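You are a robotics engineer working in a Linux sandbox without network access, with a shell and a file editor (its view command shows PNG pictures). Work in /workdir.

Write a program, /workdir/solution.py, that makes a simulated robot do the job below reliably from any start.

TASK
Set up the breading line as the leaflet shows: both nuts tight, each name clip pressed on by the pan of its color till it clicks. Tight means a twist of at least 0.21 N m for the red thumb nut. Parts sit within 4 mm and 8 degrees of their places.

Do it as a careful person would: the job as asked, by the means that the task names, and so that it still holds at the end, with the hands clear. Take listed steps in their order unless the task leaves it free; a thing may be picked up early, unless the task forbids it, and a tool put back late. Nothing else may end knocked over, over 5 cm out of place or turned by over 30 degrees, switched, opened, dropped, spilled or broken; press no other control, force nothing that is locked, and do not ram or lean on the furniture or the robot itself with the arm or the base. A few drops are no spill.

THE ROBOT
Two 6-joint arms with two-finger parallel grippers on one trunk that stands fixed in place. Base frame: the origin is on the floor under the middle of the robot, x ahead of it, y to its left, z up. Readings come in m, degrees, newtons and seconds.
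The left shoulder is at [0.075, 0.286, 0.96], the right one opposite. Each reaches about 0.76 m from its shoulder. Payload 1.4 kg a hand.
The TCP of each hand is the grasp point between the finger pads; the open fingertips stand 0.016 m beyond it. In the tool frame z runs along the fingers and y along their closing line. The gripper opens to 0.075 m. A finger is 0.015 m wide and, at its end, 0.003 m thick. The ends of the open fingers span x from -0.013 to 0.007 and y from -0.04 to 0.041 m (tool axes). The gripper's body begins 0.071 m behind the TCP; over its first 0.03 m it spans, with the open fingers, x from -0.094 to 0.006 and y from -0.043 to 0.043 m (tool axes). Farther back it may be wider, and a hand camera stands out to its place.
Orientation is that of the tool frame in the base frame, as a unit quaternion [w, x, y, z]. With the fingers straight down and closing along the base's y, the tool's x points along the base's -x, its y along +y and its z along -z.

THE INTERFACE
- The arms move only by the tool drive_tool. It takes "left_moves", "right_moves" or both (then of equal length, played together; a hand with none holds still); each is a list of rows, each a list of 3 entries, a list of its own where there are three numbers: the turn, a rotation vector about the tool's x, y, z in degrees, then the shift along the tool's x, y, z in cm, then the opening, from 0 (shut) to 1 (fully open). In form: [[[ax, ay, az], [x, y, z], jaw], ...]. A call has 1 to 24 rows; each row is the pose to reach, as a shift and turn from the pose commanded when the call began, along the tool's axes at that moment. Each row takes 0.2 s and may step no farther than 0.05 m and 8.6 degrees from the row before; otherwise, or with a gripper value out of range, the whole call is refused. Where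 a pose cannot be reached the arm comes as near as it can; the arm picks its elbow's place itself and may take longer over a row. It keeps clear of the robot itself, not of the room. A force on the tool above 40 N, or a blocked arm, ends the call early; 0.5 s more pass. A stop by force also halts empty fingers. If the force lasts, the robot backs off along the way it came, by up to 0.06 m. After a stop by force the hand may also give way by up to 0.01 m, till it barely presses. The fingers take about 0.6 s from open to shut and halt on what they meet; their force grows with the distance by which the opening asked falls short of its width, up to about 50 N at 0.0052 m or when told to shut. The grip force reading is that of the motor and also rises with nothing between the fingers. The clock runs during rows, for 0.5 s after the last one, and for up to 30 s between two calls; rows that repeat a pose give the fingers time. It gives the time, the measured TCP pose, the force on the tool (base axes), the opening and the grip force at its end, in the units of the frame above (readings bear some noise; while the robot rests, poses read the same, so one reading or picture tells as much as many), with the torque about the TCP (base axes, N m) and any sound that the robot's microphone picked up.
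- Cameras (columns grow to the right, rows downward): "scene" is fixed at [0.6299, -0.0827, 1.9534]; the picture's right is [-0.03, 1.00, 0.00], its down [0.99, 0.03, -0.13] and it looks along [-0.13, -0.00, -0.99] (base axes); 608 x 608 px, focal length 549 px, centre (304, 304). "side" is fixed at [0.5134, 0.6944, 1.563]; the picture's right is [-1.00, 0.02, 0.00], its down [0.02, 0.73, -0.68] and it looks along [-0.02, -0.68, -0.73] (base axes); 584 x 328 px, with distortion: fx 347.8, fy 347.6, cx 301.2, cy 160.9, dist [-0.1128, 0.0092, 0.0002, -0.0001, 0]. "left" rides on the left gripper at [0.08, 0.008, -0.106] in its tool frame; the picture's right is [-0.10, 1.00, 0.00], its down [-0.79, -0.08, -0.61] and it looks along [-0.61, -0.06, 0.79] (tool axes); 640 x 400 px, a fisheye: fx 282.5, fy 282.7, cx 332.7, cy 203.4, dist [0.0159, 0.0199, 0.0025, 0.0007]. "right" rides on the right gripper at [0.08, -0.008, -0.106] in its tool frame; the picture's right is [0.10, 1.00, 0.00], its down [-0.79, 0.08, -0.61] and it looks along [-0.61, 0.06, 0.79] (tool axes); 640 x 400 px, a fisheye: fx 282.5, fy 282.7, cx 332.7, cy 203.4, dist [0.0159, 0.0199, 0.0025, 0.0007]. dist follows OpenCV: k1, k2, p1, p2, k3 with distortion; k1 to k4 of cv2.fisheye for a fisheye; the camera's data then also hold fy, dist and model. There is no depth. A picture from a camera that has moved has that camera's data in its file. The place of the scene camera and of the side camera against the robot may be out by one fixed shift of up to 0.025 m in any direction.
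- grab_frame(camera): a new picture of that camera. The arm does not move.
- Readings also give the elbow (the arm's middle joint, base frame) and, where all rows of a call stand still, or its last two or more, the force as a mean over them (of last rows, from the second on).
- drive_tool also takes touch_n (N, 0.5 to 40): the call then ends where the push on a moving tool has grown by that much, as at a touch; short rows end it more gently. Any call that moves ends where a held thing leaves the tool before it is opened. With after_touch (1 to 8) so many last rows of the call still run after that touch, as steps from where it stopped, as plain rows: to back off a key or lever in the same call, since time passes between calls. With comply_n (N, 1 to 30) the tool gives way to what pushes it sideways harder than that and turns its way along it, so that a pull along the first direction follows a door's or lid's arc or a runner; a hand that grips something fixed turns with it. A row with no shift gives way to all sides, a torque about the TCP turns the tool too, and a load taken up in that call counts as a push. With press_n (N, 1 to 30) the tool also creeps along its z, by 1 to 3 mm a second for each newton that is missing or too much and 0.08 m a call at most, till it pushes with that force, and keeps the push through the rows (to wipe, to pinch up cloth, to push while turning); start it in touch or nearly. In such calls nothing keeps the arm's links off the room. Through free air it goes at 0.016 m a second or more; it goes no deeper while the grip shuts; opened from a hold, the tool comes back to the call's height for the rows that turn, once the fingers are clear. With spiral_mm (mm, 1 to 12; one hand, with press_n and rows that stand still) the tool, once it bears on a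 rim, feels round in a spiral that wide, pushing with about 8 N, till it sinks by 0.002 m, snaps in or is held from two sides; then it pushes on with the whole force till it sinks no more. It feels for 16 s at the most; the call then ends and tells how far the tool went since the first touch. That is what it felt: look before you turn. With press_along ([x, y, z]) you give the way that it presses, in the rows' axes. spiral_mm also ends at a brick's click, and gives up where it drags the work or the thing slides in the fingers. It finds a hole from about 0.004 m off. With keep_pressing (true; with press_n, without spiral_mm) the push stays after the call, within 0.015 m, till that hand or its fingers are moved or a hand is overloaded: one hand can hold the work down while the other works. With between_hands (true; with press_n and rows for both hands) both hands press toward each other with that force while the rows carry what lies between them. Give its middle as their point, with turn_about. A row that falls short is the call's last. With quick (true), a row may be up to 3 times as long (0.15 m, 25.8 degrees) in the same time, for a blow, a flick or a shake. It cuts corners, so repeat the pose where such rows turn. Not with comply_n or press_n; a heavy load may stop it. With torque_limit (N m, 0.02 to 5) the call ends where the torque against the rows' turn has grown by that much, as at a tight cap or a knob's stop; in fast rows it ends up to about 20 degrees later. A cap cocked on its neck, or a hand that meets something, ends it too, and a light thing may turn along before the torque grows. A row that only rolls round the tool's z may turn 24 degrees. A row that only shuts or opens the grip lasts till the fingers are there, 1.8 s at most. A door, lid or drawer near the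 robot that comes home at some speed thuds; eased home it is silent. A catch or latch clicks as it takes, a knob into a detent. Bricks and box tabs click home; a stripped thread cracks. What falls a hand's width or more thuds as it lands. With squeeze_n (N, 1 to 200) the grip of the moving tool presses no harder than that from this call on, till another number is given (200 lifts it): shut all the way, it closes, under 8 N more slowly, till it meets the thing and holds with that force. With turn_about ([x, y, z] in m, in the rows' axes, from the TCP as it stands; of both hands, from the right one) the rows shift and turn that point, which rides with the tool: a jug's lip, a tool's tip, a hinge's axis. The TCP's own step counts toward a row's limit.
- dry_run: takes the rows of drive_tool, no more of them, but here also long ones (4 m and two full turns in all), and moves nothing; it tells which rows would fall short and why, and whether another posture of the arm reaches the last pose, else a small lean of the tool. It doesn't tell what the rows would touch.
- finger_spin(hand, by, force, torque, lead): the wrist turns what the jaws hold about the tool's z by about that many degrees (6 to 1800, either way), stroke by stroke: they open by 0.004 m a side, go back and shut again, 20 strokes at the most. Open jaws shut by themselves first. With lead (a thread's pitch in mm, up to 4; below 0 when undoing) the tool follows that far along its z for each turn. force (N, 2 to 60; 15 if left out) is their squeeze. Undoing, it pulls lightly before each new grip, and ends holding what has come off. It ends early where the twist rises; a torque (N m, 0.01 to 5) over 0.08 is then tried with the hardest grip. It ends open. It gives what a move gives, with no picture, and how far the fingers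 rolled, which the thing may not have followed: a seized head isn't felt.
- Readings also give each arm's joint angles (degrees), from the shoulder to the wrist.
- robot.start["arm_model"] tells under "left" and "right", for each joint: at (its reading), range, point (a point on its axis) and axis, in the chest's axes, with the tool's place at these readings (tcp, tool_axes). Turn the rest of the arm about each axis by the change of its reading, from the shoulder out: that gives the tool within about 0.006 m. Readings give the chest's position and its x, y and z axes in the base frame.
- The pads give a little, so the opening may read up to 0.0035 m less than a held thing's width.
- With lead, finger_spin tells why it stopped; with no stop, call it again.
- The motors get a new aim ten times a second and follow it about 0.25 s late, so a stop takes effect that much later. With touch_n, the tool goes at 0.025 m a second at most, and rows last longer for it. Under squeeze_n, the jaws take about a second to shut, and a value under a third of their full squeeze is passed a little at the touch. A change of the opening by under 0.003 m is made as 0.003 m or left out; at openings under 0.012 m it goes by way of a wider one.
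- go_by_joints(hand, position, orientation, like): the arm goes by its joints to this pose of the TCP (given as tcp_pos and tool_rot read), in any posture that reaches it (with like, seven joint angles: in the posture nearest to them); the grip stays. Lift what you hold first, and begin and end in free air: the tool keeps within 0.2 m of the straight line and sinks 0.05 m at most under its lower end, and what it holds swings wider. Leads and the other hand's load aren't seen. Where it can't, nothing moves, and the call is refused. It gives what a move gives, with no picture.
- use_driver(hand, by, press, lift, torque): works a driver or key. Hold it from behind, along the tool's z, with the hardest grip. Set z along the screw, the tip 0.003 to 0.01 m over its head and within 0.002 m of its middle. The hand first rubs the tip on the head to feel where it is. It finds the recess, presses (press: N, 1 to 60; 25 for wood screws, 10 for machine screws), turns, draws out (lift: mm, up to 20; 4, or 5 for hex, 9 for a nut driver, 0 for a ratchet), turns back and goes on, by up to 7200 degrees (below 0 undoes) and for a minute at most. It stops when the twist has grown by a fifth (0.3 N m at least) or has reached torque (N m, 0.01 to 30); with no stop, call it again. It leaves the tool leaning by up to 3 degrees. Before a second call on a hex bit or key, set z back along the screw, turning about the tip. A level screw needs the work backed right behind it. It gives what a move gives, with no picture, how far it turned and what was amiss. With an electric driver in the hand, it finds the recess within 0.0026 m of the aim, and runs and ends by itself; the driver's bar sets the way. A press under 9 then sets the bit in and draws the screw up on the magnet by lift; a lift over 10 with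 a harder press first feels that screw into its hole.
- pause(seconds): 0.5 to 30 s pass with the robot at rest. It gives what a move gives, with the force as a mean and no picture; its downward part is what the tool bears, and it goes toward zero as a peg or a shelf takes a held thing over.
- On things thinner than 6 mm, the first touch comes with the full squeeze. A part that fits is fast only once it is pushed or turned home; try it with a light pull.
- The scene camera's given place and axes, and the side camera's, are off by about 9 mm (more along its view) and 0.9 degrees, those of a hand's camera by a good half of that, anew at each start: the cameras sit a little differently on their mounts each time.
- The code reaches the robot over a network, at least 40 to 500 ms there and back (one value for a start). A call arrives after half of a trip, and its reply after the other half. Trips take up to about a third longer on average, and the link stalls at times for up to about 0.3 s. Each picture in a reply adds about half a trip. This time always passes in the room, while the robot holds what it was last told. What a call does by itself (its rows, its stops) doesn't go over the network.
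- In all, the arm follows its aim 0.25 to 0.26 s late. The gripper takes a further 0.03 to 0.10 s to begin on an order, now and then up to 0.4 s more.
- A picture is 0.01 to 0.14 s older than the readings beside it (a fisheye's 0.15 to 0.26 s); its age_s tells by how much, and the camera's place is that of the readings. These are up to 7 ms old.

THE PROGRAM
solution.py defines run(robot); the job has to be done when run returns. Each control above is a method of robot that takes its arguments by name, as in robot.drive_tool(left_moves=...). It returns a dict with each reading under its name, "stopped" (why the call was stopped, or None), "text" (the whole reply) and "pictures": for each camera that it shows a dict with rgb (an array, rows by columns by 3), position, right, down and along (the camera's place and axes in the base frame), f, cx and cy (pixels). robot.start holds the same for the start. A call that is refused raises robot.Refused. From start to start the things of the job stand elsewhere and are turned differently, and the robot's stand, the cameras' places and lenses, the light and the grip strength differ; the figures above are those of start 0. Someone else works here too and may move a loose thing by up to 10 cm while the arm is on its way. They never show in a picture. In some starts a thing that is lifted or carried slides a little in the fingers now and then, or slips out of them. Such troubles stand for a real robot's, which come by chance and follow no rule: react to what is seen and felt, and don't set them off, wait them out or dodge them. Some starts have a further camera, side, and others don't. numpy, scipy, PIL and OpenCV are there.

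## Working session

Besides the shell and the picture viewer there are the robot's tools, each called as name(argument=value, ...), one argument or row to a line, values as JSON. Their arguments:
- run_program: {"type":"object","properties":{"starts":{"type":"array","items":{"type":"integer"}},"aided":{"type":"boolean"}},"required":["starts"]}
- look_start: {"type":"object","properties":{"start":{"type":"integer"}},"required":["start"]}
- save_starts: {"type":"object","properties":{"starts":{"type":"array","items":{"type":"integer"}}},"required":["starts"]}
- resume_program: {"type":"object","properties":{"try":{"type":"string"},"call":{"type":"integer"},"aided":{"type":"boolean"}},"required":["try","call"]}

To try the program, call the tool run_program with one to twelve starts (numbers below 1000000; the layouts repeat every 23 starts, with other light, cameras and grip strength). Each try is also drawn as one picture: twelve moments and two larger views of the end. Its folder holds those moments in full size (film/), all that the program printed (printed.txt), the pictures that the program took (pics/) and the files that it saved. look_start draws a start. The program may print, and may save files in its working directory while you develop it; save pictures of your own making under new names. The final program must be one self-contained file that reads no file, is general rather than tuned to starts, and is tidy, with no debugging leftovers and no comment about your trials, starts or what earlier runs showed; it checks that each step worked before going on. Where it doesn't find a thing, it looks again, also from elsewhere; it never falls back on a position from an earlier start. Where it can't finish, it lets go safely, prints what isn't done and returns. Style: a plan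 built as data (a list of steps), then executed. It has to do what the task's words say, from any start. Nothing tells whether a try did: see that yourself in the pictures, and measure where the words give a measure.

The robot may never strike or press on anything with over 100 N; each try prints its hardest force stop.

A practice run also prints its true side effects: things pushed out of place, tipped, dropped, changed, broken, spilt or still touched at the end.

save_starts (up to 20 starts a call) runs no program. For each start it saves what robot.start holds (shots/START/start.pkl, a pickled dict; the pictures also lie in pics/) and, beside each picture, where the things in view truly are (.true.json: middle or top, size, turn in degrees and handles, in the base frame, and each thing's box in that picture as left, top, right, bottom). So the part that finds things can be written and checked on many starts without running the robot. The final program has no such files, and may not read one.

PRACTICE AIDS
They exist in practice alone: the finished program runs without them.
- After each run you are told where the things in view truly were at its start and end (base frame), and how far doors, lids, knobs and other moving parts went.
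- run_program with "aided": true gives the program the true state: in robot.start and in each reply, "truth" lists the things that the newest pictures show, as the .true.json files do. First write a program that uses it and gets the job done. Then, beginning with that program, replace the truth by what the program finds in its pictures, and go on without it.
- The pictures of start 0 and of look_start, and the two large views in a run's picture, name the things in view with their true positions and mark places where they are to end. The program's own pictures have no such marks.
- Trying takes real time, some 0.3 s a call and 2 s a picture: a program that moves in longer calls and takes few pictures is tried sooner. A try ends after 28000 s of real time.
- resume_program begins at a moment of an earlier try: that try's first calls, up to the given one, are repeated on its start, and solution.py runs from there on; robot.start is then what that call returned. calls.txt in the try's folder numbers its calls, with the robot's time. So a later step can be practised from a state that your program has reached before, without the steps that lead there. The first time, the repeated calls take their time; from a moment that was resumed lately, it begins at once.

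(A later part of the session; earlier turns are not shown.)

```bash
cd /workdir; for f in dev/wrap.py dev/full.py dev/short.py dev/mk.py dev/replay.py dev/errs.py dev/fv.py dev/tr.sh dev/smoke.py dev/offline.py dev/env.py; do echo "#### $f"; cat $f; done; ls runs | tail -20; df -h /workdir | tail -1
```

```text
#### dev/wrap.py


import pickle as _pk, time as _t, base64 as _b, zlib as _z, traceback as _tb, os as _os, sys as _sys
class Rec:
    def __init__(s,robot): s.r=robot; s.start=robot.start; s.Refused=robot.Refused; s.log=[]; s.n=globals().get('CALL0',0); s.truth=None
    def __getattr__(s,n):
        f=getattr(s.r,n)
        def g(**k):
            d=f(**k); s.n+=1
            if d.get('truth'): s.truth=d['truth']
            if n!='grab_frame':
                if d.get('stopped'): print('  STOP',s.n,d['stopped'])
                snd=[l for l in d['text'].split('\n') if 'sound' in l.lower() or 'heard' in l.lower()]
                if snd: print('  SND',s.n,snd)
            s.log.append((n,k,d if n=='grab_frame' else {a:b for a,b in d.items() if a!='pictures'})); return d
        return g
    def note(s,*a): s.log.append(('note',a,None))
    def save(s):
        for n,k,d in s.log:
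            if n=='grab_frame':
                for p in d['pictures'].values(): p['rgb']=cv2.imencode('.jpg',p['rgb'],[1,96,cv2.IMWRITE_JPEG_SAMPLING_FACTOR,cv2.IMWRITE_JPEG_SAMPLING_FACTOR_444])[1]
        _pk.dump((s.start,s.log),open('log.pkl','wb'))
np.set_printoptions(suppress=True,precision=1,linewidth=200)
def g6(v): return np.r_[v[:3]/MM,v[3:]/DEG]
def ori(yaw=0,pitch=0): return rot_z(yaw)@rot_y(-pitch)@FINGERS_DOWN
def _draw(fit,sc=2):
    im=cv2.resize((255*(fit.view.rgb/255.)**.8).astype('u1'),None,fx=sc,fy=sc,interpolation=cv2.INTER_CUBIC)
    if len(fit.owner)>=10:
        for p,m in zip(fit.linearise(fit.state)[0],fit.match):
            cv2.circle(im,tuple(int(v) for v in ((p+.5)*sc-.5)*8),5,(0,255,0) if m>0.3 else (255,0,255),-1,cv2.LINE_AA,3)
    return im[::-1,::-1,::-1].copy() if fit.view.fisheye else im[...,::-1]
def _state(world):
    return dict(parts={n:{k:(v.hand if k=='holder' and v else SEATS.index(v) if k=='seat' and v else v) for k,v in vars(p).items() if k not in('shape','kind')} for n,p in world.parts.items()},
        arms={a.hand:{k:(v.name if k=='load' and v else v) for k,v in vars(a).items() if k not in('robot','reply')} for a in world.arms},
        world={k:v for k,v in vars(world).items() if k not in('robot','parts','frame','arms','table')},table=_z.compress(world.table.tobytes()) if hasattr(world,'table') else None)
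def _restore(world,st):
    arms={a.hand:a for a in world.arms}; vars(world).update(st['world']); world.table=np.frombuffer(_z.decompress(st['table']),'u1').reshape(TERRAIN_SIZE)
    for n,d in st['parts'].items():
        p=world.parts[n]; vars(p).update(d); p.holder=arms.get(p.holder); p.seat=None if p.seat is None else SEATS[p.seat]
    for h,d in st['arms'].items():
        a=arms[h]; vars(a).update(d); a.load=world.parts.get(a.load)
STATES={}; LOOKS=[]; VERBOSE=False; FOCUS=[None]
def mark(world,name):
    STATES[name]=(world.robot.n,_pk.dumps(_state(world))); print('MARK',name,world.robot.n,flush=True)
_look=World.look
def _look2(self,arm,*a,**k):
    before=_pk.dumps(_state(self)); fit=_look(self,arm,*a,**k); n=self.robot.n
    LOOKS.append((n,arm.hand,before,_pk.dumps(_state(self))))
    _os.makedirs('fit',exist_ok=True); cv2.imwrite(f'fit/{n:04d}.jpg',_draw(fit),[1,75])
    if True:
        f=arm.load or FOCUS[0]
        say('             look',n,g6(gap(fit.camera,fit.starts[0])),'frame %.2f/%d'%(self.frame.agreement,self.frame.seen),f and '%s %.2f/%d'%(f.name,f.agreement,f.seen))
    return fit
World.look=_look2
def guarded(robot,body):
    robot=Rec(robot)
    if 'RESUME' in globals():
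        pic=dict(rgb=np.zeros((8,8,3),'u1'),right=EX,down=EY,along=EZ,position=EX,f=1,cx=0,cy=0); robot.start=dict(robot.start,pictures=dict(left=pic,right=pic))
        for h in SIDE:
            for k,v in(('_tool_rot',[1,0,0,0]),('_tcp_pos',[.3,0,1]),('_opening',0)): robot.start.setdefault(h+k,v)
    world=WORLD[0]=World(robot)
    if 'RESUME' in globals(): _restore(world,_pk.loads(_z.decompress(_b.b64decode(RESUME))))
    try: body(world)
    except Exception: print(_tb.format_exc()[-1200:])
    robot.save(); _pk.dump((STATES,LOOKS),open('states.pkl','wb'))
_follow=Arm.follow
def _follow2(self,path,*a,**k):
    q,b,w=self.joints,self.bias,self.band
    try: _follow(self,path,*a,**k)
    finally: self.robot.note('follow',self.hand,self.robot.n,q,np.array(path)[-1],self.joints,b,w,k.get('free',True))
Arm.follow=_follow2
LOGF=open('trace.txt','w') if 'open' in dir(__builtins__) or True else None
def say(*a): print(*a,file=LOGF,flush=True)
_TN={'frame':'breading frame','white pan':'white breading pan','yellow pan':'yellow breading pan','orange pan':'orange breading pan','guard':'splash guard','bridge':'drip bridge','nut':'red thumb nut','egg clip':'egg name clip','crumbs clip':'crumbs name clip','starch clip':'starch name clip','cup':'fork cup'}
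def true_rel(world,part):
    T=world.robot.truth; T=T['things'] if isinstance(T,dict) else T
    if not T: return ''
    n=part.name.rstrip(' 12'); c=[o for o in T if o['name']==_TN.get(n,n)]; f=[o for o in T if o['name']=='breading frame']
    if not c or not f: return 'unseen'
    o=min(c,key=lambda o:length(np.array(o['centre'][:2])-part.pose[:2,3])); f=f[0]
    F=flat_pose(*f['centre'][:2],f['yaw'])@pose((-0.0275,-0.0015,0))
    if part is world.frame: return 'TRUE %.3f %.3f %.0f'%(*F[:2,3],f['yaw'])
    p=apply(inverse(F),o['centre'])/MM; return 'TRUE(%.0f %.0f z%.0f yaw%.0f tilt%.0f)'%(p[0],p[1],(o['foot_top_z'][0]-TABLE)/MM,wrap(o['yaw']-f['yaw']),o['tilt'])
def clock(world):
    return '%4d %4.0fs'%(world.robot.n,next((d['time_s'] for n,k,d in world.robot.log[::-1] if d and 'time_s' in d),0))
WORLD=[None]
def _trace(name,before=None,after=None):
    f=globals()[name]
    def g(*a,**k):
        w=WORLD[0]
        if before: say(clock(w),name,before(*a))
        r=f(*a,**k)
        if after: say(clock(w),' ',name,'->',after(r,*a))
        return r
    globals()[name]=g
def _rel(w,p): 
    at=inverse(w.frame.pose)@p.pose; return '%s (%.1f %.1f z%.1f yaw%.1f tilt%.1f) %.2f/%d %s'%(p.name,*at[:3,3]/MM,yaw_of(at),tilt_of(at),p.agreement,p.seen,true_rel(w,p))
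def _gn(kind,g): return 'p%d h%d'%(PITCHES[g%14],g//28)
def _mv(w,p,way,seat=None):
    FOCUS[0]=p; mark(w,'m%d'%w.robot.n,True)
    return '%s %s %s t%d cost %.1f %s'%(p.name,way.arm.hand,_gn(p.kind,way.grasp),TWISTS[way.twist],way.cost,'seat' if way.spot is None else 'spot %.2f %.2f %.2f'%tuple(way.spot[:3,3]))
def _tw(w,t):
    FOCUS[0]=w.frame; mark(w,'m%d'%w.robot.n,True)
    return '%s %s from %.3f %.3f %.0f to %.3f %.3f %.0f'%(t.arm.hand,_gn(FRAME,t.grasp),*w.frame.pose[:2,3],yaw_of(w.frame.pose),*t.frames[-1][:2,3],yaw_of(t.frames[-1]))
def mark(world,name,quiet=False):
    STATES[name]=(world.robot.n,_pk.dumps(_state(world)))
if 'move' in globals():
    _trace('move',_mv); _trace('tow_frame',_tw,lambda r,w,t:'%.3f %.3f %.1f %.2f %s'%(*w.frame.pose[:2,3],yaw_of(w.frame.pose),w.frame.agreement,true_rel(w,w.frame)))
    _trace('pick',None,lambda r,w,p,way:'open %.1f off %s %.2f/%d'%(way.arm.opening/MM,g6(gap(inverse(p.in_hand),p.kind.grasps[way.grasp])),p.agreement,p.seen))
    _trace('carry_over',None,lambda r,w,a,*k:_rel(w,a.load)); _trace('let_go',lambda w,a,*k:_rel(w,a.load),lambda r,w,*k:_rel(w,FOCUS[0]))
    _trace('screw_down',lambda w,n,s:mark(w,'m%d'%w.robot.n),lambda r,w,n,s:_rel(w,n)); _trace('recover',lambda w:'',lambda r,w:' '.join('%.2f'%p.mark for p in w.loose()))
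    _wig=Arm.wiggle
    def _wig2(self,*a,**k):
        z=self.tool[2,3]; _wig(self,*a,**k); say(clock(WORLD[0]),'  wiggle',a,'dz %.1f'%((self.tool[2,3]-z)/MM))
    Arm.wiggle=_wig2
    _print=print
    def print(*a,**k):
        _print(*a,**k)
        if 'file' not in k: say('!!',*a)
#### dev/full.py
SHORT=True
def body(world):
    if 'RESUME' not in globals(): wake(world)
    if not world.seated(): carry_out(world,'frame',bring_frame)
    for title,seats in PLAN:
        if not carry_out(world,title,fit_parts,seats): print('NOT DONE',title)
    park(world,world.arms); say(clock(world),'end')
def run(robot): guarded(robot,body)
#### dev/short.py
def screw_down(world,nut,seat):
    say(clock(world),'skip screw',_rel(world,nut)); nut.pose=world.frame.pose@seat.pose; nut.doubt(spread(.5,4,.2,0))
    seat.pose=seat.pose
#### dev/mk.py
# usage: mk.py script [try mark]
import sys,glob,pickle,base64,zlib
src=''.join(open(f).read() for f in sorted(glob.glob('/workdir/src/*.py')))
extra=''
if len(sys.argv)>2:
    d=glob.glob(f'/workdir/runs/{sys.argv[2]}*')[0]; S,L=pickle.load(open(d+'/states.pkl','rb')); n,st=S[sys.argv[3]] if not sys.argv[3].isdigit() else [(l[0],l[3]) for l in L if l[0]==int(sys.argv[3])][0]
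    extra=f"CALL0={n}\nRESUME={base64.b64encode(zlib.compress(st))!r}\n"; print('resume',d.split('/')[-1],'call',n)
open('/workdir/solution.py','w').write(src+'\n'+extra+open('/workdir/dev/wrap.py').read()+open(sys.argv[1]).read())
compile(open('/workdir/solution.py').read(),'s','exec')
#### dev/replay.py
exec(open('/workdir/dev/offline.py').read())
import re
def segments(run):
    for d in sorted(glob.glob(f'/workdir/runs/{run}_*')):
        mv=None
        for l in open(d+'/trace.txt'):
            m=re.search(r'(\d+) +\d+s move (.*) (left|right) p(-?\d+) h(\d+) t(-?\d+) cost \S+ (\w+)',l)
            if m: mv=m.groups(); continue
            m=re.search(r'(\d+) +\d+s +carry_over',l)
            if m and mv: yield os.path.basename(d),int(mv[0]),int(m.group(1)),mv; mv=None
CACHE={}
def data(name):
    if name not in CACHE:
        CACHE.clear(); d='/workdir/runs/'+name; S,L=pickle.load(open(d+'/states.pkl','rb')); log=[l for l in pickle.load(open(d+'/log.pkl','rb'))[1] if l[0]!='note']
        CACHE[name]=L,log
    return CACHE[name]
def fix(W):
    for p in W.parts.values():
        if p.cov.shape==(6,6): p.cov=block_diag(p.cov,np.zeros((3,3))); p.stretch=np.zeros(3)
def true_local(things,part,W):
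    things=things['things'] if isinstance(things,dict) else things
    c=[o for o in things if o['name']==tname(part.name)]; f=[o for o in things if o['name']=='breading frame']
    if not c or not f: return None
    o=min(c,key=lambda o:length(np.array(o['centre'][:2])-part.pose[:2,3])); f=f[0]
    return apply(inverse(flat_pose(*f['centre'][:2],f['yaw'])@pose((-0.0275,-0.0015,0))),o['centre'])
def replay(seg,variant):
    name,n0,n1,mv=seg; L,log=data(name); looks=[l for l in L if n0<l[0]<=n1]
    W=World(Fake(load(0))); _restore(W,pickle.loads(looks[0][2])); fix(W); part=W.parts[mv[1]]; arm=W.arms[mv[2]=='right']; k=0
    variant('start',W,arm,part); first=True
    for n,hand,before,after in looks:
        st=pickle.loads(before); a=st['arms'][hand]; search=first; first=False
        if st['parts'][part.name]['holder'] and not part.holder:
            arm.read([d for nm,kw,d in log[n0:n] if 'squeeze_n' in kw][-1]); arm.load=part; part.holder=arm; part.carrier='camera'
            part.in_hand=inverse(arm.tool)@part.pose if mv[5]=='0' else st['parts'][part.name]['in_hand']
            variant('pick',W,arm,part); search=True; k=1
        elif k==1: variant('carry',W,arm,part); search=True; k=2
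        arm.joints,arm.opening=a['joints'],a['opening']; r=log[n-1][2]; pic=dict(r['pictures'][hand]); pic['rgb']=cv2.imdecode(pic['rgb'],1)
        W.robot.next=dict(pictures={hand:pic}); fit=W.look(arm,search)
    t=true_local(r['truth'],part,W)
    if t is None: return None
    e=apply(W.frame.pose,t)-apply(part.pose,part.shape.bounds.mean(0)*(part.kind is GUARD,part.kind is GUARD,0)+(0,0,part.shape.bounds[1,2]/2)); h=np.cross(arm.tool[:3,1],EZ); h=unit(h)
    return np.array([-e@h,-e@np.cross(EZ,h),-e[2]])/MM,part.agreement,part.stretch
def var(stretch,keep,tight):
    def f(ev,W,arm,part):
        if ev=='start':
            for p in W.parts.values():
                if p is not W.frame: p.cov[6:,6:]=np.diag((stretch*MM/np.abs(p.shape.bounds).max(0))**2)
        elif ev=='pick': part.doubt(spread(2,1.5,2,3) if not tight else spread(tight,tight,2,2))
        elif ev=='carry' and not tight: part.doubt(spread(2,2,3,3))
    return f
V=dict(A=var(0,0,0),B=var(0,0,.5),C=var(.35,1,0),D=var(.35,1,.5),E=var(.7,1,.5))
def job(seg):
    R=[replay(seg,v) for v in V.values()]
    if R[0] is not None: return '%s:%d %s %sp%s '%(seg[0][9:],seg[1],seg[3][1],seg[3][2][0],seg[3][3])+' | '.join('%.0f %.0f %.0f'%tuple(r[0]) for r in R)+'  '+str((R[-1][2]*100).round(1))
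if __name__=='__main__':
    from multiprocessing import Pool
    segs=[s for s in segments(sys.argv[1]) if re.search(sys.argv[2],s[3][1]) and s[3][6]=='seat']
    print('\n'.join(sorted([r for r in Pool(2).map(job,segs) if r],key=lambda r:r.split(' ',1)[1])))
#### dev/errs.py
import sys,glob,re,numpy as np
for f in sorted(glob.glob(f'/workdir/runs/{sys.argv[1]}_*/trace.txt')):
    s=f.split('start')[1].split('/')[0]; mv=None; out=[]
    for l in open(f):
        m=re.search(r'move (.*) (left|right) (p-?\d+) (h\d+) (t-?\d+) cost \S+ (\w+)',l)
        if m: mv=m.groups(); first=True; continue
        m=re.search(r'(\d+) +\d+s +carry_over -> .*?\((\S+) (\S+) z(\S+) yaw(\S+) tilt(\S+)\) (\S+) TRUE\((\S+) (\S+) z(\S+) yaw(\S+) tilt(\S+)\)',l)
        if m and first and mv[5]=='seat':
            first=False; v=m.groups(); e=[float(v[i])-float(v[i+6]) for i in(1,2,3)]; dy=(float(v[4])-float(v[10])+90)%180-90
            out.append('%s:%s %s %s %s err %.0f %.0f %.0f yaw %.0f tilt %s/%s'%(s,v[0],mv[0],mv[1][0]+mv[2],mv[3],*e,dy,v[5],v[11]))
    print('\n'.join(out))
#### dev/fv.py
# fv.py ncols scale [crop x0,y0,x1,y1|-] run:n run:n ...
import sys,glob,cv2,numpy as np
nc,sc,crop=int(sys.argv[1]),float(sys.argv[2]),sys.argv[3]; ims=[]
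for a in sys.argv[4:]:
    if ':' in a: run,a=a.split(':'); r,s=run.split('_') if '_' in run else (run,'')
    d=glob.glob(f'/workdir/runs/{r}_start{s or "*"}')[0]; im=cv2.imread(f'{d}/fit/{int(a):04d}.jpg')
    if crop!='-': x0,y0,x1,y1=map(int,crop.split(',')); im=im[y0:y1,x0:x1]
    im=cv2.resize(im,None,fx=sc,fy=sc,interpolation=cv2.INTER_AREA); cv2.putText(im,f'{s}:{a}',(4,16),0,.55,(0,255,255),2); ims.append(im)
while len(ims)%nc: ims.append(ims[0]*0)
cv2.imwrite('/workdir/v/a.png',np.vstack([np.hstack(ims[i:i+nc]) for i in range(0,len(ims),nc)]))
#### dev/tr.sh
#!/bin/bash
# tr.sh run_start from to [looks]
f=$(ls -d /workdir/runs/${1%_*}_start${1#*_})/trace.txt
awk -v a=${2:-0} -v b=${3:-99999} -v l=$4 '{ if ($1=="look") n=$2; else if ($1!="!!") n=$1; if (n+0>=a && n+0<=b && (l!="" || $1!="look")) print }' $f | sed -E 's/ +/ /g; s/\[ /[/g; s/ \]/]/g' | cut -c1-150
#### dev/smoke.py
exec(open('/workdir/dev/offline.py').read())
class Sim:
    class Refused(Exception): pass
    def __init__(s,n):
        s.start=load(n); s.q={h:np.delete(s.start[h+'_joint angles'],2) for h in SIDE}; s.T={h:forward(h,s.q[h]) for h in SIDE}; s.o={h:.075 for h in SIDE}; s.t=0; s.width=0.02; s.n=0
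    def reply(s):
        d=dict(stopped=None,text='click',time_s=s.t); s.n+=1
        for h in SIDE:
            x,y,z,w=Rotation.from_matrix(s.T[h][:3,:3]).as_quat(); q=backward(h,s.T[h])[0]
            d.update({h+'_tool_rot':[w,x,y,z],h+'_tcp_pos':s.T[h][:3,3],h+'_joint angles':np.insert(q,2,0),h+'_opening':s.o[h],h+'_torque':[0,0,0]})
        return d
    def go_by_joints(s,**k): return s.reply()
    def drive_tool(s,**k):
        for h in SIDE:
            if h+'_moves' in k:
                r=k[h+'_moves']; s.T[h]=s.T[h]@pose(np.array(r[-1][1])/100,turn(np.array(r[-1][0])*DEG)); s.o[h]=r[-1][2]*.075 or s.width; s.t+=len(r)*.2+.8
        return s.reply()
def look(self,arm,search=False):
    self.robot.t+=.6
    for p in self.parts.values():
        p.seen=p.matched=10.
        if p.holder: p.pose=p.holder.tool@p.in_hand
World.look=look; World.survey_again=lambda s:None
_s=shut_on
def shut_on(arm,part,width): arm.robot.width=width; _s(arm,part,width)
_sd=screw_down
def screw_down(w,n,s): w.robot.width=.027; _sd(w,n,s); n.pose=w.frame.pose@s.pose
for s in map(int,sys.argv[1:]):
    W0=truth_world(s); R=Sim(s); W=World(R); W.leaflet=W0.leaflet
    for n,p in W.parts.items(): p.pose=W0.parts[n].pose
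    W.outline_table(); t0=time.time()
    print(carry_out(W,'frame',bring_frame),R.t,R.n)
    for title,seats in PLAN: print(title,carry_out(W,title,fit_parts,seats),round(R.t),R.n,round(time.time()-t0))
#### dev/offline.py
exec(open('/workdir/dev/env.py').read())
LEAF=pickle.load(open('/workdir/leaf.pkl','rb'))
def truth_world(s):
    st=load(s); R=Fake(st); W=World(R); th=truth(s)
    for p in W.parts.values():
        o=[o for o in th if o['name']==tname(p.name)][0]; th.remove(o); p.pose=true_pose(o)
    W.leaflet=LEAF[s%23]
    return W
def _restore(world,st):
    arms={a.hand:a for a in world.arms}; vars(world).update(st['world']); import zlib; world.table=np.frombuffer(zlib.decompress(st['table']),'u1').reshape(TERRAIN_SIZE)
    for n,d in st['parts'].items():
        p=world.parts[n]; vars(p).update(d); p.holder=arms.get(p.holder); p.seat=None if p.seat is None else SEATS[p.seat]
    for h,d in st['arms'].items():
        a=arms[h]; vars(a).update(d); a.load=world.parts.get(a.load)
def rundir(t): return glob.glob(f'/workdir/runs/{t}*')[0]
def state_world(t,mark):
    d=rundir(t); S,L=pickle.load(open(d+'/states.pkl','rb')); st=pickle.load(open(d+'/log.pkl','rb'))[0]
    W=World(Fake(load(0))); _restore(W,pickle.loads(S[mark][1] if isinstance(mark,str) else [l for l in L if l[0]==abs(mark)][0][3 if mark>0 else 2])); return W
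def pictures(t,n0=None):
    d=rundir(t); st,log=pickle.load(open(d+'/log.pkl','rb')); total=len(open(d+'/calls.txt').read().strip().split('\n')); n=total-sum(l[0]!='note' for l in log); P={}
    for name,k,r in log:
        if name=='note': continue
        n+=1
        if name=='grab_frame': P[n]=list(r['pictures'].values())[0]; P[n]['rgb']=cv2.imdecode(P[n]['rgb'],1)
    return P
#### dev/env.py
import pickle,json,glob,sys,time,os
for _f in [f[9:] for f in sorted(glob.glob('/workdir/src/*.py'))]+['dev/models.py']: exec(compile(open('/workdir/'+_f).read(),_f,'exec'))
np.set_printoptions(suppress=True,precision=2,linewidth=220)
def load(s): return pickle.load(open(f'/workdir/shots/{s}/start.pkl','rb'))
def truth(s):
    out={}
    for c in ('scene','side','left','right'):
        try: t=json.load(open(f'/workdir/shots/{s}/pics/000_{c}.true.json'))['things']
        except FileNotFoundError: continue
        for o in t: out[(o['name'],tuple(o['centre']))]=o
    return [o for o in out.values() if o['name'] in KIND]
def toolpose(d,h):
    q=d[h+'_tool_rot']; return pose(d[h+'_tcp_pos'],Rotation.from_quat([q[1],q[2],q[3],q[0]]).as_matrix())
def g6(v): return np.r_[v[:3]/MM,v[3:]/DEG]
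def draw(fit,sc=2,rot=True,gamma=0.8):
    im=cv2.resize((255*(fit.view.rgb/255.)**gamma).astype('u1'),None,fx=sc,fy=sc,interpolation=cv2.INTER_CUBIC)
    if len(fit.owner)>=10:
        px=fit.linearise(fit.state)[0]
        for p,m in zip(px,getattr(fit,'match',np.zeros(len(px)))):
            cv2.circle(im,tuple(int(v) for v in ((p+.5)*sc-.5)*8),6,(0,255,0) if m>0.3 else (255,0,255),-1,cv2.LINE_AA,3)
    return im[::-1,::-1].copy() if rot and fit.view.fisheye else im
def sheet(ims,nc,out='/workdir/v/a.png'):
    h=max(i.shape[0] for i in ims);w=max(i.shape[1] for i in ims)
    ims=[cv2.copyMakeBorder(i,0,h-i.shape[0],0,w-i.shape[1],0) for i in ims]
    while len(ims)%nc: ims.append(np.zeros_like(ims[0]))
    cv2.imwrite(out,np.vstack([np.hstack(ims[i:i+nc]) for i in range(0,len(ims),nc)])[...,::-1])
def rough_mask(view,tool,opening):
    cam=inverse(view.stated)@tool
    g=opening/2/MM
    hulls=[[(x,s*(g+y),z) for x,y,z in[(8,-2,20),(-14,-2,20),(8,5,20),(-14,5,20),(10,-3,-70),(-90,-3,-70),(10,32,-60),(-90,32,-60)]] for s in(-1,1)]
    hulls+=[[(x,y,z) for x in(-100,10) for y in(-62,62) for z in(-66,-160)]]
    for h in hulls:
        h=np.array(h)*MM; t=np.linspace(0,1,7)[:,None,None,None]
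        P=(h[:,None]*t+h[None]*(1-t)).reshape(-1,3)
        cv2.fillConvexPoly(view.usable,cv2.convexHull(view.project(apply(cam,P)).astype('i4')),0)
def ray(view,px):
    p=(np.asarray(px,float)-view.centre)/view.focal; r=length(p); a=r.copy() if np.ndim(r) else r
    if view.fisheye:
        for _ in range(20): a=r/np.polyval([*view.dist[3::-1],1],a**2)
        return np.r_[p/r*np.sin(a),np.cos(a)]
    return unit(np.r_[p,1])
def runlog(name): return pickle.load(open(f'/workdir/runs/{name}/log.pkl','rb'))
SH={k:build(k) for k in PAR}
def scene_fit(s,view):
    bodies=[Body(o['name'],SH[KIND[o['name']]],true_pose(o),spread(.5,.2,.1,.3)) for o in truth(s%23)]
    return Fit(view,view.stated,np.diag(spread(14,16,.6,.6)**2),bodies).solve(search=True)
def scenes():
    for s in range(40): yield s,View(load(s)['pictures']['scene'])
    for f in sorted(glob.glob('/workdir/runs/01[23]_*')):
        st,log=runlog(os.path.basename(f)); yield int(f.split('start')[1]),View([d for n,k,d in log if n=='grab_frame' and k['camera']=='scene'][0]['pictures']['scene'])
TN={'frame':'breading frame','white pan':'white breading pan','yellow pan':'yellow breading pan','orange pan':'orange breading pan','guard':'splash guard','bridge':'drip bridge','nut':'red thumb nut','egg clip':'egg name clip','crumbs clip':'crumbs name clip','starch clip':'starch name clip','cup':'fork cup'}
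def tname(n): n=n.rstrip(' 12'); return TN.get(n,n)
def true_of(part,things,to_true=np.eye(4)):
    return min([o for o in things if o['name']==tname(part.name)],key=lambda o:length(true_pose(o)[:2,3]-(to_true@part.pose)[:2,3]))
class Fake:
    def __init__(s,start): s.start=start; s.next=None
    def grab_frame(s,camera): return s.next
015_start21
016_start21
017_start21
018_start21
019_start21
020_start21
021_start21
022_start7
023_start21
024_start21
025_start21
026_start21
027_start21
028_start21
029_start0
029_start10
029_start14
029_start17
029_start22
029_start7
/dev/vda        252G  3.4G   78G   5% /
```

View /workdir/start0/pics/000_scene.png

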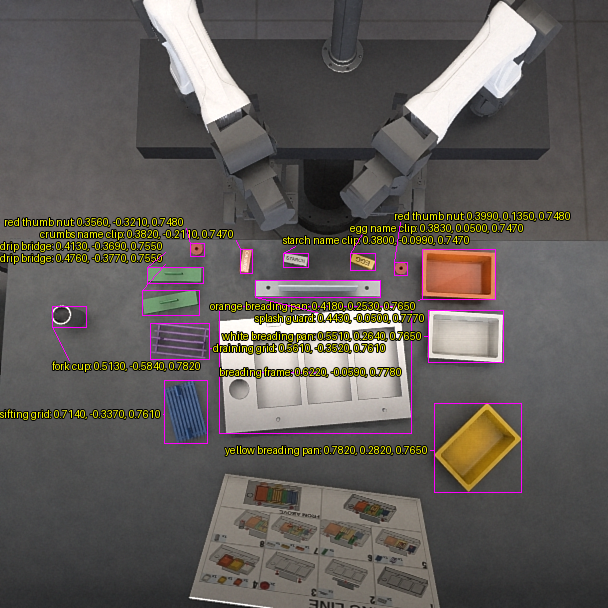

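```bash
cd /workdir; dev/tr.sh 029_14 0 2000 | cut -c1-140 | head -150
```

```text
 21 75s move draining grid right p10 h2 t0 cost 5.2 spot 0.48 -0.26 0.74
 35 107s pick -> open 2.9 off [0.1 0.4 -0.7 -0.4 0.1 0.1] 0.62/264
 39 115s carry_over -> draining grid (366.3 -179.7 z10.6 yaw178.5 tilt0.3) 0.65/264 TRUE(364 -176 z12 yaw-1 tilt0)
 40 118s let_go draining grid (366.3 -179.7 z10.6 yaw178.5 tilt0.3) 0.65/264 TRUE(364 -174 z1 yaw-1 tilt1)
 44 123s let_go -> draining grid (366.0 -177.7 z-0.8 yaw177.9 tilt0.4) 0.70/383 TRUE(364 -174 z0 yaw-2 tilt0)
 44 123s move crumbs clip right p10 h0 t0 cost 5.6 spot 0.40 -0.39 0.74
 58 150s pick -> open 19.1 off [0.1 0.2 0.1 -0.6 -0.8 0.4] 0.78/49
 63 161s carry_over -> crumbs clip (486.8 -255.0 z11.7 yaw-61.2 tilt0.8) 0.75/51 TRUE(486 -252 z11 yaw-61 tilt1)
 64 164s let_go crumbs clip (486.8 -255.0 z11.7 yaw-61.2 tilt0.8) 0.75/51 TRUE(487 -254 z0 yaw-61 tilt1)
 68 169s let_go -> crumbs clip (488.1 -256.9 z0.7 yaw-61.4 tilt0.3) 0.80/83 TRUE(487 -253 z0 yaw-61 tilt0)
 68 169s move starch clip left p0 h0 t0 cost 4.9 spot 0.31 0.24 0.74
 83 203s pick -> open 19.1 off [-0.1 0.2 -1.1 -0.2 0.1 -0.1] 0.85/40
 88 214s carry_over -> starch clip (-145.3 -327.0 z10.7 yaw-31.3 tilt0.4) 0.87/41 TRUE(-143 -328 z10 yaw149 tilt0)
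 89 216s let_go starch clip (-145.3 -327.0 z10.7 yaw-31.3 tilt0.4) 0.87/41 TRUE(-142 -327 z0 yaw149 tilt1)
 93 221s let_go -> starch clip (-144.7 -325.6 z1.1 yaw-31.5 tilt0.1) 0.88/63 TRUE(-142 -327 z0 yaw149 tilt0)
 93 221s move guard left p35 h2 t0 cost 9.7 spot 0.64 0.25 0.80
 109 255s pick -> open 3.6 off [2.6 -1.6 -1.3 1.5 0.5 -0.] 0.73/119
 115 268s carry_over -> guard (-141.6 -1.8 z67.2 yaw90.1 tilt0.8) 0.43/123 TRUE(-144 -4 z63 yaw90 tilt1)
 116 270s let_go guard (-141.6 -1.8 z67.2 yaw90.1 tilt0.8) 0.43/123 TRUE(-144 -1 z58 yaw90 tilt0)
 120 276s let_go -> guard (-141.2 1.4 z58.1 yaw89.9 tilt0.2) 0.48/164 TRUE(-144 -1 z58 yaw90 tilt0)
 120 276s tow_frame left p35 h4 from 0.644 0.109 -89 to 0.467 0.043 -90
 163 350s tow_frame -> 0.479 0.050 -89.2 0.71 TRUE 0.491 0.036 -89
 163 350s move guard left p50 h0 t0 cost 5.1 seat
!! splash guard: the guard is not where it was expected
 165 357s recover 
 171 369s recover -> 0.87 0.86 0.83 0.72 0.73 0.83 0.79 0.85 0.85 0.83 0.80 0.88 0.54
 171 369s move guard left p50 h0 t0 cost 5.1 seat
!! splash guard: the guard is not where it was expected
 174 382s recover 
 180 395s recover -> 0.87 0.86 0.83 0.72 0.74 0.83 0.79 0.86 0.85 0.83 0.82 0.88 0.54
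!! NOT DONE splash guard
 180 395s move nut 1 left p28 h7 t0 cost 0.6 seat
 194 431s pick -> open 26.6 off [0.1 0.2 1.5 -0.3 0.2 0.] 0.63/40
!! thumb nuts: the nut 1 is not where it was expected
 199 444s recover 
 205 458s recover -> 0.87 0.86 0.83 0.72 0.73 0.83 0.79 0.84 0.65 0.83 0.81 0.88 0.54
 205 458s move nut 1 left p28 h7 t0 cost 1.8 seat
!! thumb nuts: the nut 1 is not where it was expected
 210 477s recover 
 216 490s recover -> 0.87 0.86 0.83 0.72 0.73 0.83 0.79 0.85 0.65 0.83 0.82 0.88 0.54
!! NOT DONE thumb nuts
 216 490s move white pan left p10 h2 t0 cost 0.6 seat
 226 514s pick -> open 8.3 off [0.1 -0.1 -1.2 -0.2 -4.8 -0.1] 0.87/246
!! pans: the white pan cannot be put down the way it is held
 226 514s recover 
 230 520s carry_over -> white pan (-347.3 36.8 z10.5 yaw88.6 tilt0.6) 0.85/246 TRUE(-344 40 z9 yaw88 tilt0)
 231 522s let_go white pan (-347.3 36.8 z10.5 yaw88.6 tilt0.6) 0.85/246 TRUE(-344 44 z3 yaw88 tilt0)
 235 527s let_go -> white pan (-347.4 40.4 z1.4 yaw87.9 tilt0.5) 0.88/302 TRUE(-344 43 z0 yaw88 tilt0)
 240 538s recover -> 0.86 0.86 0.83 0.73 0.73 0.83 0.79 0.85 0.65 0.83 0.81 0.88 0.55
 240 538s move white pan left p10 h2 t0 cost 0.6 seat
 251 565s pick -> open 8.6 off [0. 0.7 1.3 0. -4.1 0.1] 0.88/251
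!! pans: the white pan cannot be put down the way it is held
 251 565s recover 
 255 571s carry_over -> white pan (-345.5 40.7 z14.3 yaw88.0 tilt0.8) 0.86/250 TRUE(-343 44 z12 yaw88 tilt1)
 256 573s let_go white pan (-345.5 40.7 z14.3 yaw88.0 tilt0.8) 0.86/250 TRUE(-346 45 z4 yaw88 tilt1)
 260 578s let_go -> white pan (-347.3 42.1 z1.3 yaw88.6 tilt0.4) 0.88/304 TRUE(-345 45 z0 yaw88 tilt0)
 265 589s recover -> 0.87 0.85 0.83 0.72 0.74 0.83 0.79 0.85 0.65 0.83 0.82 0.88 0.54
!! NOT DONE pans
 265 589s move draining grid right p20 h2 t0 cost 0.4 seat
 274 610s pick -> open 2.9 off [-0.1 -0.2 1.4 0.3 -0.1 0.1] 0.63/279
 278 618s carry_over -> draining grid (0.4 -1.0 z65.5 yaw179.7 tilt0.3) 0.59/279 TRUE(0 -0 z68 yaw-1 tilt0)
 280 623s let_go draining grid (-0.1 0.9 z15.9 yaw179.8 tilt0.3) 0.61/128 TRUE(-0 2 z18 yaw-1 tilt1)
 284 628s let_go -> draining grid (-0.1 1.9 z3.2 yaw179.9 tilt1.1) 0.63/241 TRUE(-0 2 z6 yaw0 tilt0)
!! grids: the draining grid does not sit right
 284 628s recover 
 290 643s recover -> 0.86 0.85 0.83 0.72 0.83 0.79 0.85 0.65 0.83 0.82 0.88 0.54
 290 643s move draining grid left p20 h2 t0 cost 0.3 seat
 303 672s pick -> open 2.9 off [-0.2 -0.2 -1. 0.8 -0.2 -0.] 0.59/122
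 310 684s carry_over -> draining grid (1.7 -0.6 z64.5 yaw179.9 tilt0.6) 0.60/286 TRUE(1 1 z66 yaw0 tilt1)
 312 688s let_go draining grid (-0.7 -0.9 z9.5 yaw-179.9 tilt0.3) 0.55/90 TRUE(-1 1 z11 yaw0 tilt1)
 316 694s let_go -> draining grid (-0.1 0.3 z3.8 yaw179.8 tilt1.1) 0.64/249 TRUE(-1 1 z6 yaw0 tilt0)
!! grids: the draining grid does not sit right
 316 694s recover 
 322 708s recover -> 0.86 0.85 0.83 0.72 0.83 0.79 0.85 0.65 0.83 0.81 0.88 0.54
!! NOT DONE grids
 322 708s move bridge 2 right p28 h0 t0 cost 0.9 seat
 333 734s pick -> open 2.9 off [-0.1 -0.1 1.9 -1.1 0.4 -0.] 0.57/123
 341 749s carry_over -> bridge 2 (52.2 -0.6 z65.1 yaw179.8 tilt0.8) 0.67/123 TRUE(52 -2 z65 yaw-180 tilt1)
 343 752s let_go bridge 2 (54.5 -0.8 z48.1 yaw179.6 tilt0.4) 0.65/124 TRUE(55 -2 z47 yaw179 tilt1)
 347 758s let_go -> bridge 2 (55.0 -1.1 z46.5 yaw179.6 tilt0.1) 0.67/138 TRUE(55 -2 z47 yaw179 tilt0)
!! drip bridges: the bridge 2 does not sit right
 347 758s recover 
 353 772s recover -> 0.86 0.85 0.83 0.72 0.83 0.84 0.66 0.83 0.82 0.88 0.54
 353 772s move bridge 2 right p28 h0 t0 cost 0.9 seat
 366 803s pick -> open 2.9 off [-0.1 0.8 1.1 -0.1 0.2 0.1] 0.70/118
 376 820s carry_over -> bridge 2 (51.7 -0.2 z65.5 yaw179.9 tilt0.2) 0.66/122 TRUE(52 -1 z66 yaw-180 tilt0)
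 378 823s let_go bridge 2 (52.6 -2.5 z47.0 yaw-179.6 tilt0.4) 0.70/123 TRUE(53 -4 z47 yaw-180 tilt1)
 382 828s let_go -> bridge 2 (52.6 -2.6 z46.6 yaw-179.7 tilt0.3) 0.67/139 TRUE(53 -3 z47 yaw-180 tilt0)
 382 828s move bridge 1 right p41 h0 t0 cost 2.6 seat
 393 850s pick -> open 2.9 off [0.3 -0.6 0.6 0.7 0.6 0.2] 0.41/117
 400 868s carry_over -> bridge 1 (-51.9 -0.8 z64.5 yaw-0.1 tilt0.2) 0.61/118 TRUE(-52 -1 z64 yaw-180 tilt0)
 402 870s let_go bridge 1 (-52.7 -0.2 z53.3 yaw-0.1 tilt0.3) 0.60/117 TRUE(-53 -1 z53 yaw-180 tilt1)
 406 876s let_go -> bridge 1 (-52.7 -0.0 z46.3 yaw-0.1 tilt0.3) 0.62/144 TRUE(-53 -0 z47 yaw-180 tilt0)
 406 876s move starch clip left p0 h0 t0 cost 0.5 seat
 417 903s pick -> open 19.1 off [-0. 0.1 -0.1 0.3 -0. 0.1] 0.90/41
 430 929s carry_over -> starch clip (-104.5 -97.3 z67.4 yaw0.9 tilt0.8) 0.60/41 TRUE(-106 -97 z67 yaw1 tilt1)
 432 936s wiggle (2,) dz -0.5
 434 942s wiggle (3.5,) dz -0.4
 446 960s carry_over -> starch clip (-105.2 -98.2 z68.1 yaw0.2 tilt0.6) 0.62/38 TRUE(-106 -98 z67 yaw0 tilt0)
 448 968s wiggle (2,) dz -0.8
 450 974s wiggle (3.5,) dz -0.3
 460 988s carry_over -> starch clip (-105.3 -98.5 z67.9 yaw-0.1 tilt0.6) 0.60/36 TRUE(-106 -98 z67 yaw0 tilt1)
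 462 995s wiggle (2,) dz -0.4
 464 1001s wiggle (3.5,) dz -0.5
!! name clips: the starch clip does not go onto its seat
 467 1005s recover 
 472 1019s carry_over -> starch clip (-195.6 -164.0 z10.2 yaw149.6 tilt0.4) 0.91/41 TRUE(-197 -162 z9 yaw149 tilt0)
 473 1022s let_go starch clip (-195.6 -164.0 z10.2 yaw149.6 tilt0.4) 0.91/41 TRUE(-197 -160 z0 yaw149 tilt0)
 477 1027s let_go -> starch clip (-195.7 -160.7 z1.2 yaw149.6 tilt0.6) 0.89/57 TRUE(-197 -159 z0 yaw149 tilt0)
 482 1038s recover -> 0.86 0.85 0.83 0.72 0.85 0.64 0.83 0.82 0.89 0.55
 482 1038s move starch clip left p0 h0 t0 cost 0.5 seat
 491 1060s pick -> open 19.1 off [0.1 0. 0.3 0.1 -0.3 -0.1] 0.89/41
 500 1080s carry_over -> starch clip (-105.1 -99.0 z66.9 yaw-0.2 tilt0.6) 0.56/40 TRUE(-106 -99 z66 yaw-1 tilt1)
 502 1087s wiggle (2,) dz -0.4
 504 1093s wiggle (3.5,) dz -0.4
 515 1112s carry_over -> starch clip (-105.5 -98.3 z67.1 yaw-0.2 tilt0.4) 0.59/37 TRUE(-107 -98 z67 yaw-1 tilt0)
 517 1119s wiggle (2,) dz -0.2
 519 1125s wiggle (3.5,) dz -0.3
 530 1145s carry_over -> starch clip (-105.4 -98.7 z69.1 yaw0.5 tilt0.4) 0.63/42 TRUE(-106 -99 z69 yaw0 tilt0)
 532 1152s wiggle (2,) dz -0.3
 534 1158s wiggle (3.5,) dz -0.2
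!! name clips: the starch clip does not go onto its seat
 537 1163s recover 
 542 1176s carry_over -> starch clip (-197.3 -158.3 z11.7 yaw149.2 tilt0.4) 0.89/42 TRUE(-198 -156 z11 yaw148 tilt1)
 543 1178s let_go starch clip (-197.3 -158.3 z11.7 yaw149.2 tilt0.4) 0.89/42 TRUE(-198 -158 z0 yaw148 tilt1)
 547 1184s let_go -> starch clip (-196.7 -159.6 z1.1 yaw148.8 tilt0.3) 0.90/59 TRUE(-198 -158 z0 yaw148 tilt0)
 552 1195s recover -> 0.86 0.85 0.83 0.72 0.84 0.63 0.83 0.82 0.88 0.54
!! NOT DONE name clips
 552 1195s move cup right p20 h11 t0 cost 0.7 seat
 568 1229s pick -> open 38.2 off [0.2 -0.1 1.1 0.2 0.3 0.2] 0.57/70
 576 1243s carry_over -> cup (187.7 28.9 z60.8 yaw119.8 tilt0.5) 0.80/79 TRUE(188 29 z58 yaw-65 tilt1)
 578 1248s let_go cup (187.2 31.0 z7.9 yaw120.1 tilt0.4) 0.78/36 TRUE(188 30 z6 yaw-65 tilt1)
 582 1253s let_go -> cup (187.5 29.9 z7.3 yaw120.0 tilt0.5) 0.78/57 TRUE(188 29 z6 yaw-65 tilt0)
 584 1262s end
```

```bash
cd /workdir; for s in 0 7 10 17 22; do echo "== $s"; grep -v " look " runs/029_start$s/trace.txt | awk '/move .* clip .* seat/{f=1} /move (cup|guard|nut|white|yellow|orange|bridge|sift|drain)/{f=0} f' | grep -v "pick ->\|recover" | sed -E 's/ +/ /g' | cut -c1-120 | head -42; done
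```

```text
== 0
 360 822s move crumbs clip right p0 h0 t0 cost 0.7 seat
 379 857s carry_over -> crumbs clip (105.2 -97.3 z67.2 yaw0.0 tilt0.7) 0.85/51 TRUE(104 -98 z69 yaw0 tilt1)
 381 864s wiggle (2,) dz -1.6
 383 870s wiggle (3.5,) dz 0.0
 393 888s let_go crumbs clip (106.1 -94.5 z61.5 yaw0.0 tilt1.1) 0.85/51 TRUE(105 -95 z64 yaw0 tilt0)
 397 893s let_go -> crumbs clip (106.9 -96.1 z56.1 yaw-2.5 tilt1.0) 0.33/50 TRUE(105 -94 z58 yaw0 tilt22)
 397 893s move egg clip right p10 h0 t0 cost 0.8 seat
 420 938s carry_over -> egg clip (0.4 -98.6 z67.0 yaw-179.7 tilt0.8) 0.80/53 TRUE(1 -99 z67 yaw0 tilt1)
 422 946s wiggle (2,) dz -0.2
 424 952s wiggle (3.5,) dz -0.4
 435 969s carry_over -> egg clip (0.2 -98.6 z66.6 yaw179.5 tilt0.9) 0.80/53 TRUE(1 -99 z67 yaw0 tilt1)
 437 976s wiggle (2,) dz -0.4
 439 982s wiggle (3.5,) dz -0.7
 457 1010s carry_over -> egg clip (1.1 -98.3 z66.7 yaw-179.8 tilt0.7) 0.81/53 TRUE(1 -98 z67 yaw0 tilt1)
!! SND 463 ['heard: snap']
 467 1029s let_go egg clip (-0.2 -97.8 z59.5 yaw179.7 tilt0.3) 0.75/53 TRUE(0 -98 z58 yaw0 tilt0)
 471 1034s let_go -> egg clip (0.3 -97.8 z57.6 yaw180.0 tilt0.3) 0.82/61 TRUE(0 -98 z58 yaw0 tilt0)
 471 1034s move starch clip right p28 h0 t0 cost 1.1 seat
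 494 1077s carry_over -> starch clip (-104.0 -97.9 z68.4 yaw-179.8 tilt0.6) 0.80/49 TRUE(-105 -97 z68 yaw-180 tilt0)
 496 1084s wiggle (2,) dz -0.2
 498 1090s wiggle (3.5,) dz -0.5
 521 1129s carry_over -> starch clip (-104.0 -98.2 z67.6 yaw179.7 tilt1.4) 0.81/49 TRUE(-105 -97 z68 yaw-180 tilt1)
 523 1136s wiggle (2,) dz 0.3
 525 1142s wiggle (3.5,) dz -0.5
 539 1165s carry_over -> starch clip (-105.3 -98.4 z67.3 yaw179.8 tilt0.2) 0.81/49 TRUE(-105 -98 z67 yaw-180 tilt0)
!! SND 545 ['heard: snap']
 549 1184s let_go starch clip (-104.5 -97.9 z59.4 yaw180.0 tilt0.3) 0.79/49 TRUE(-105 -97 z58 yaw-180 tilt0)
 553 1189s let_go -> starch clip (-104.8 -98.0 z56.6 yaw179.9 tilt0.5) 0.82/55 TRUE(-105 -97 z58 yaw-180 tilt0)
== 7
 476 1273s move starch clip left p20 h1 t0 cost 0.8 seat
 498 1330s carry_over -> starch clip (-105.3 -97.2 z66.6 yaw-179.7 tilt0.4) 0.73/66 TRUE(-105 -98 z66 yaw1 tilt2)
!! SND 504 ['heard: snap']
 508 1352s let_go starch clip (-104.5 -97.4 z59.9 yaw179.7 tilt0.3) 0.60/66 TRUE(-104 -99 z58 yaw0 tilt1)
 512 1358s let_go -> starch clip (-104.5 -97.3 z57.6 yaw179.8 tilt0.8) 0.68/61 TRUE(-104 -98 z58 yaw0 tilt0)
 512 1358s move egg clip left p28 h1 t0 cost 1.1 seat
 536 1412s carry_over -> egg clip (0.1 -97.4 z68.5 yaw-179.5 tilt0.5) 0.57/66 TRUE(1 -100 z70 yaw0 tilt2)
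 538 1421s wiggle (2,) dz -2.1
 540 1428s wiggle (3.5,) dz -0.8
!! SND 547 ['heard: snap']
 550 1448s let_go egg clip (-0.6 -94.8 z60.5 yaw-179.6 tilt0.8) 0.64/65 TRUE(1 -98 z58 yaw0 tilt0)
 554 1454s let_go -> egg clip (0.4 -97.6 z57.4 yaw179.6 tilt0.3) 0.63/60 TRUE(1 -98 z58 yaw0 tilt0)
 554 1454s move crumbs clip right p20 h1 t0 cost 1.3 seat
 582 1524s carry_over -> crumbs clip (104.6 -98.3 z65.9 yaw-179.8 tilt0.2) 0.69/62 TRUE(106 -99 z66 yaw1 tilt2)
 584 1532s wiggle (2,) dz -3.6
!! SND 590 ['heard: snap']
 594 1553s let_go crumbs clip (104.2 -97.1 z59.4 yaw179.8 tilt0.4) 0.60/62 TRUE(106 -98 z58 yaw1 tilt0)
 598 1559s let_go -> crumbs clip (104.3 -97.2 z57.5 yaw-178.6 tilt0.8) 0.70/57 TRUE(106 -98 z58 yaw1 tilt0)
== 10
 564 1350s move crumbs clip right p46 h1 t0 cost 3.0 seat
!! STOP 584 stopped in row 18 (right hand): the force on the tool passed its limit at 40 N (the readings are from after 
!! name clips: the right arm was stopped: stopped in row 18 (right hand): the force on the tool passed its limit at 40 N
 591 1410s carry_over -> crumbs clip (-21.6 171.6 z6.5 yaw28.1 tilt1.1) 0.63/61 TRUE(-28 175 z7 yaw-152 tilt3)
 592 1412s let_go crumbs clip (-21.6 171.6 z6.5 yaw28.1 tilt1.1) 0.63/61 TRUE(-28 175 z0 yaw-152 tilt2)
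 596 1417s let_go -> crumbs clip (-23.0 174.9 z-0.6 yaw27.8 tilt1.6) 0.64/78 TRUE(-28 175 z0 yaw-152 tilt0)
 602 1430s move crumbs clip right p41 h1 t0 cost 3.0 seat
!! STOP 624 stopped in row 22 (right hand): the arm was blocked (hand on something outside); the commanded pose is now t
!! name clips: the right arm was stopped: stopped in row 22 (right hand): the arm was blocked (hand on something outside
 629 1495s carry_over -> crumbs clip (-25.4 176.1 z10.5 yaw29.0 tilt0.7) 0.62/62 TRUE(-31 178 z10 yaw-152 tilt3)
 630 1497s let_go crumbs clip (-25.4 176.1 z10.5 yaw29.0 tilt0.7) 0.62/62 TRUE(-32 175 z0 yaw-153 tilt2)
 634 1503s let_go -> crumbs clip (-26.5 174.9 z-0.7 yaw26.6 tilt0.7) 0.65/77 TRUE(-31 175 z0 yaw-153 tilt0)
!! NOT DONE name clips
== 17
 382 869s move crumbs clip left p28 h0 t0 cost 0.7 seat
!! STOP 384 stopped in row 3 (left hand): the force on the tool passed its limit at 40 N (the readings are from after th
!! name clips: the left arm was stopped: stopped in row 3 (left hand): the force on the tool passed its limit at 40 N (t
 391 892s move crumbs clip left p28 h0 t0 cost 0.7 seat
!! SND 426 ['heard: thud']
!! SND 428 ['heard: thud']
!! name clips: the crumbs clip is not where it was expected
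!! NOT DONE name clips
== 22
 530 1417s move starch clip left p20 h0 t0 cost 0.3 seat
!! name clips: the starch clip is not where it was expected
 551 1484s move starch clip left p10 h0 t0 cost 0.5 seat
!! name clips: the starch clip is not where it was expected
!! NOT DONE name clips
```

```bash
cd /workdir; grep -l "spiral\|press_n\|finger_spin" dev/*.py; grep -h "spiral\|press_n\|finger_spin" dev/e*.py dev/xlib.py | cut -c1-220; grep -l "spiral" runs/*/calls.txt | head; ls runs | head -20; cat dev/e12.py dev/e13.py
```

```text
003_start6
004_start0
005_start21
006_start21
007_start0
007_start13
007_start19
007_start2
007_start21
007_start5
008_start21
009_start21
010_start21
011_start21
012_start46
013_start47
013_start48
013_start52
013_start55
013_start60
def body(world):
    a=world.arms[0]; np.set_printoptions(precision=2); r=world.robot
    q=np.array([-10,10,80,40,90,0.]); a.swing(q)
    for j,v in((0,4),(1,3),(2,4),(3,6.9),(4,6.9),(5,6.9)):
        for s in(1,-1):
            d=np.eye(6)[j]*v*s; a.send([a.command+d*k for k in range(1,6)]); t0=a.reply['time_s']; q0=a.joints
            g=r.grab_frame(camera='left'); v_=View(g['pictures']['left']); q1=a.sharpened(q0,v_.stated@inverse(a.stated_mount)); t1=g.get('time_s')
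            a.read(r.pause(seconds=1.5)); print(j,s*v*5,'tail %.2f %.2f'%((a.joints-q0)[j],(a.joints-q1)[j]),t0,t1,'rest %.2f'%(a.command-a.joints)[j])
def run(robot): guarded(robot,body)
def tr(world,name='red thumb nut'):
    return [{k:v for k,v in o.items() if k not in('box','name','size','centre')} for o in (world.robot.truth or []) if o['name']==name and o['centre'][0]>0.5]
def body(world):
    n=world.parts['nut 1']; F=world.frame; arm=world.arms[0]; FOCUS[0]=n; np.set_printoptions(precision=2)
    def path(a,b,z): return arm.joints_for([hand_pose(apply(F.pose,(-0.11,0.098,z+dz)),h,46) for h in np.linspace(a,b,8)])[0]
    z=0.064
    for sq,dz in ((0,.016),(10,.016),(30,.016),(40,.016),(200,.016),(200,.016),(200,.016),(200,.012),(200,.012),(200,.012)):
        arm.follow(path(-21,-20,z))
        if sq: arm.grip(0,squeeze_n=sq)
        out=[]
        for a,b in((-20,-28),(-28,-38),(-38,-48)):
            p=path(a,b,z); arm.bear(p[1:],(0,0,-1),STEADY); lag=gap(arm.tool_at(p[-1]),arm.tool)[5]/DEG
            tau=(arm.command-arm.bias-arm.joints)*STIFFNESS; w=np.linalg.solve(tool_jacobian('left',arm.joints).T/DEG,tau)
            out+=[lag,arm.reply['left_torque'][2],w[5]]
        print(sq,np.array(out),arm.opening,arm.reply['left_grasp_force'],end=' ')
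        arm.jaw=0.036; arm.relax(); arm.follow(path(-48,-20,z),STEADY); world.look(arm); print(tr(world))
def run(robot): guarded(robot,body)
```

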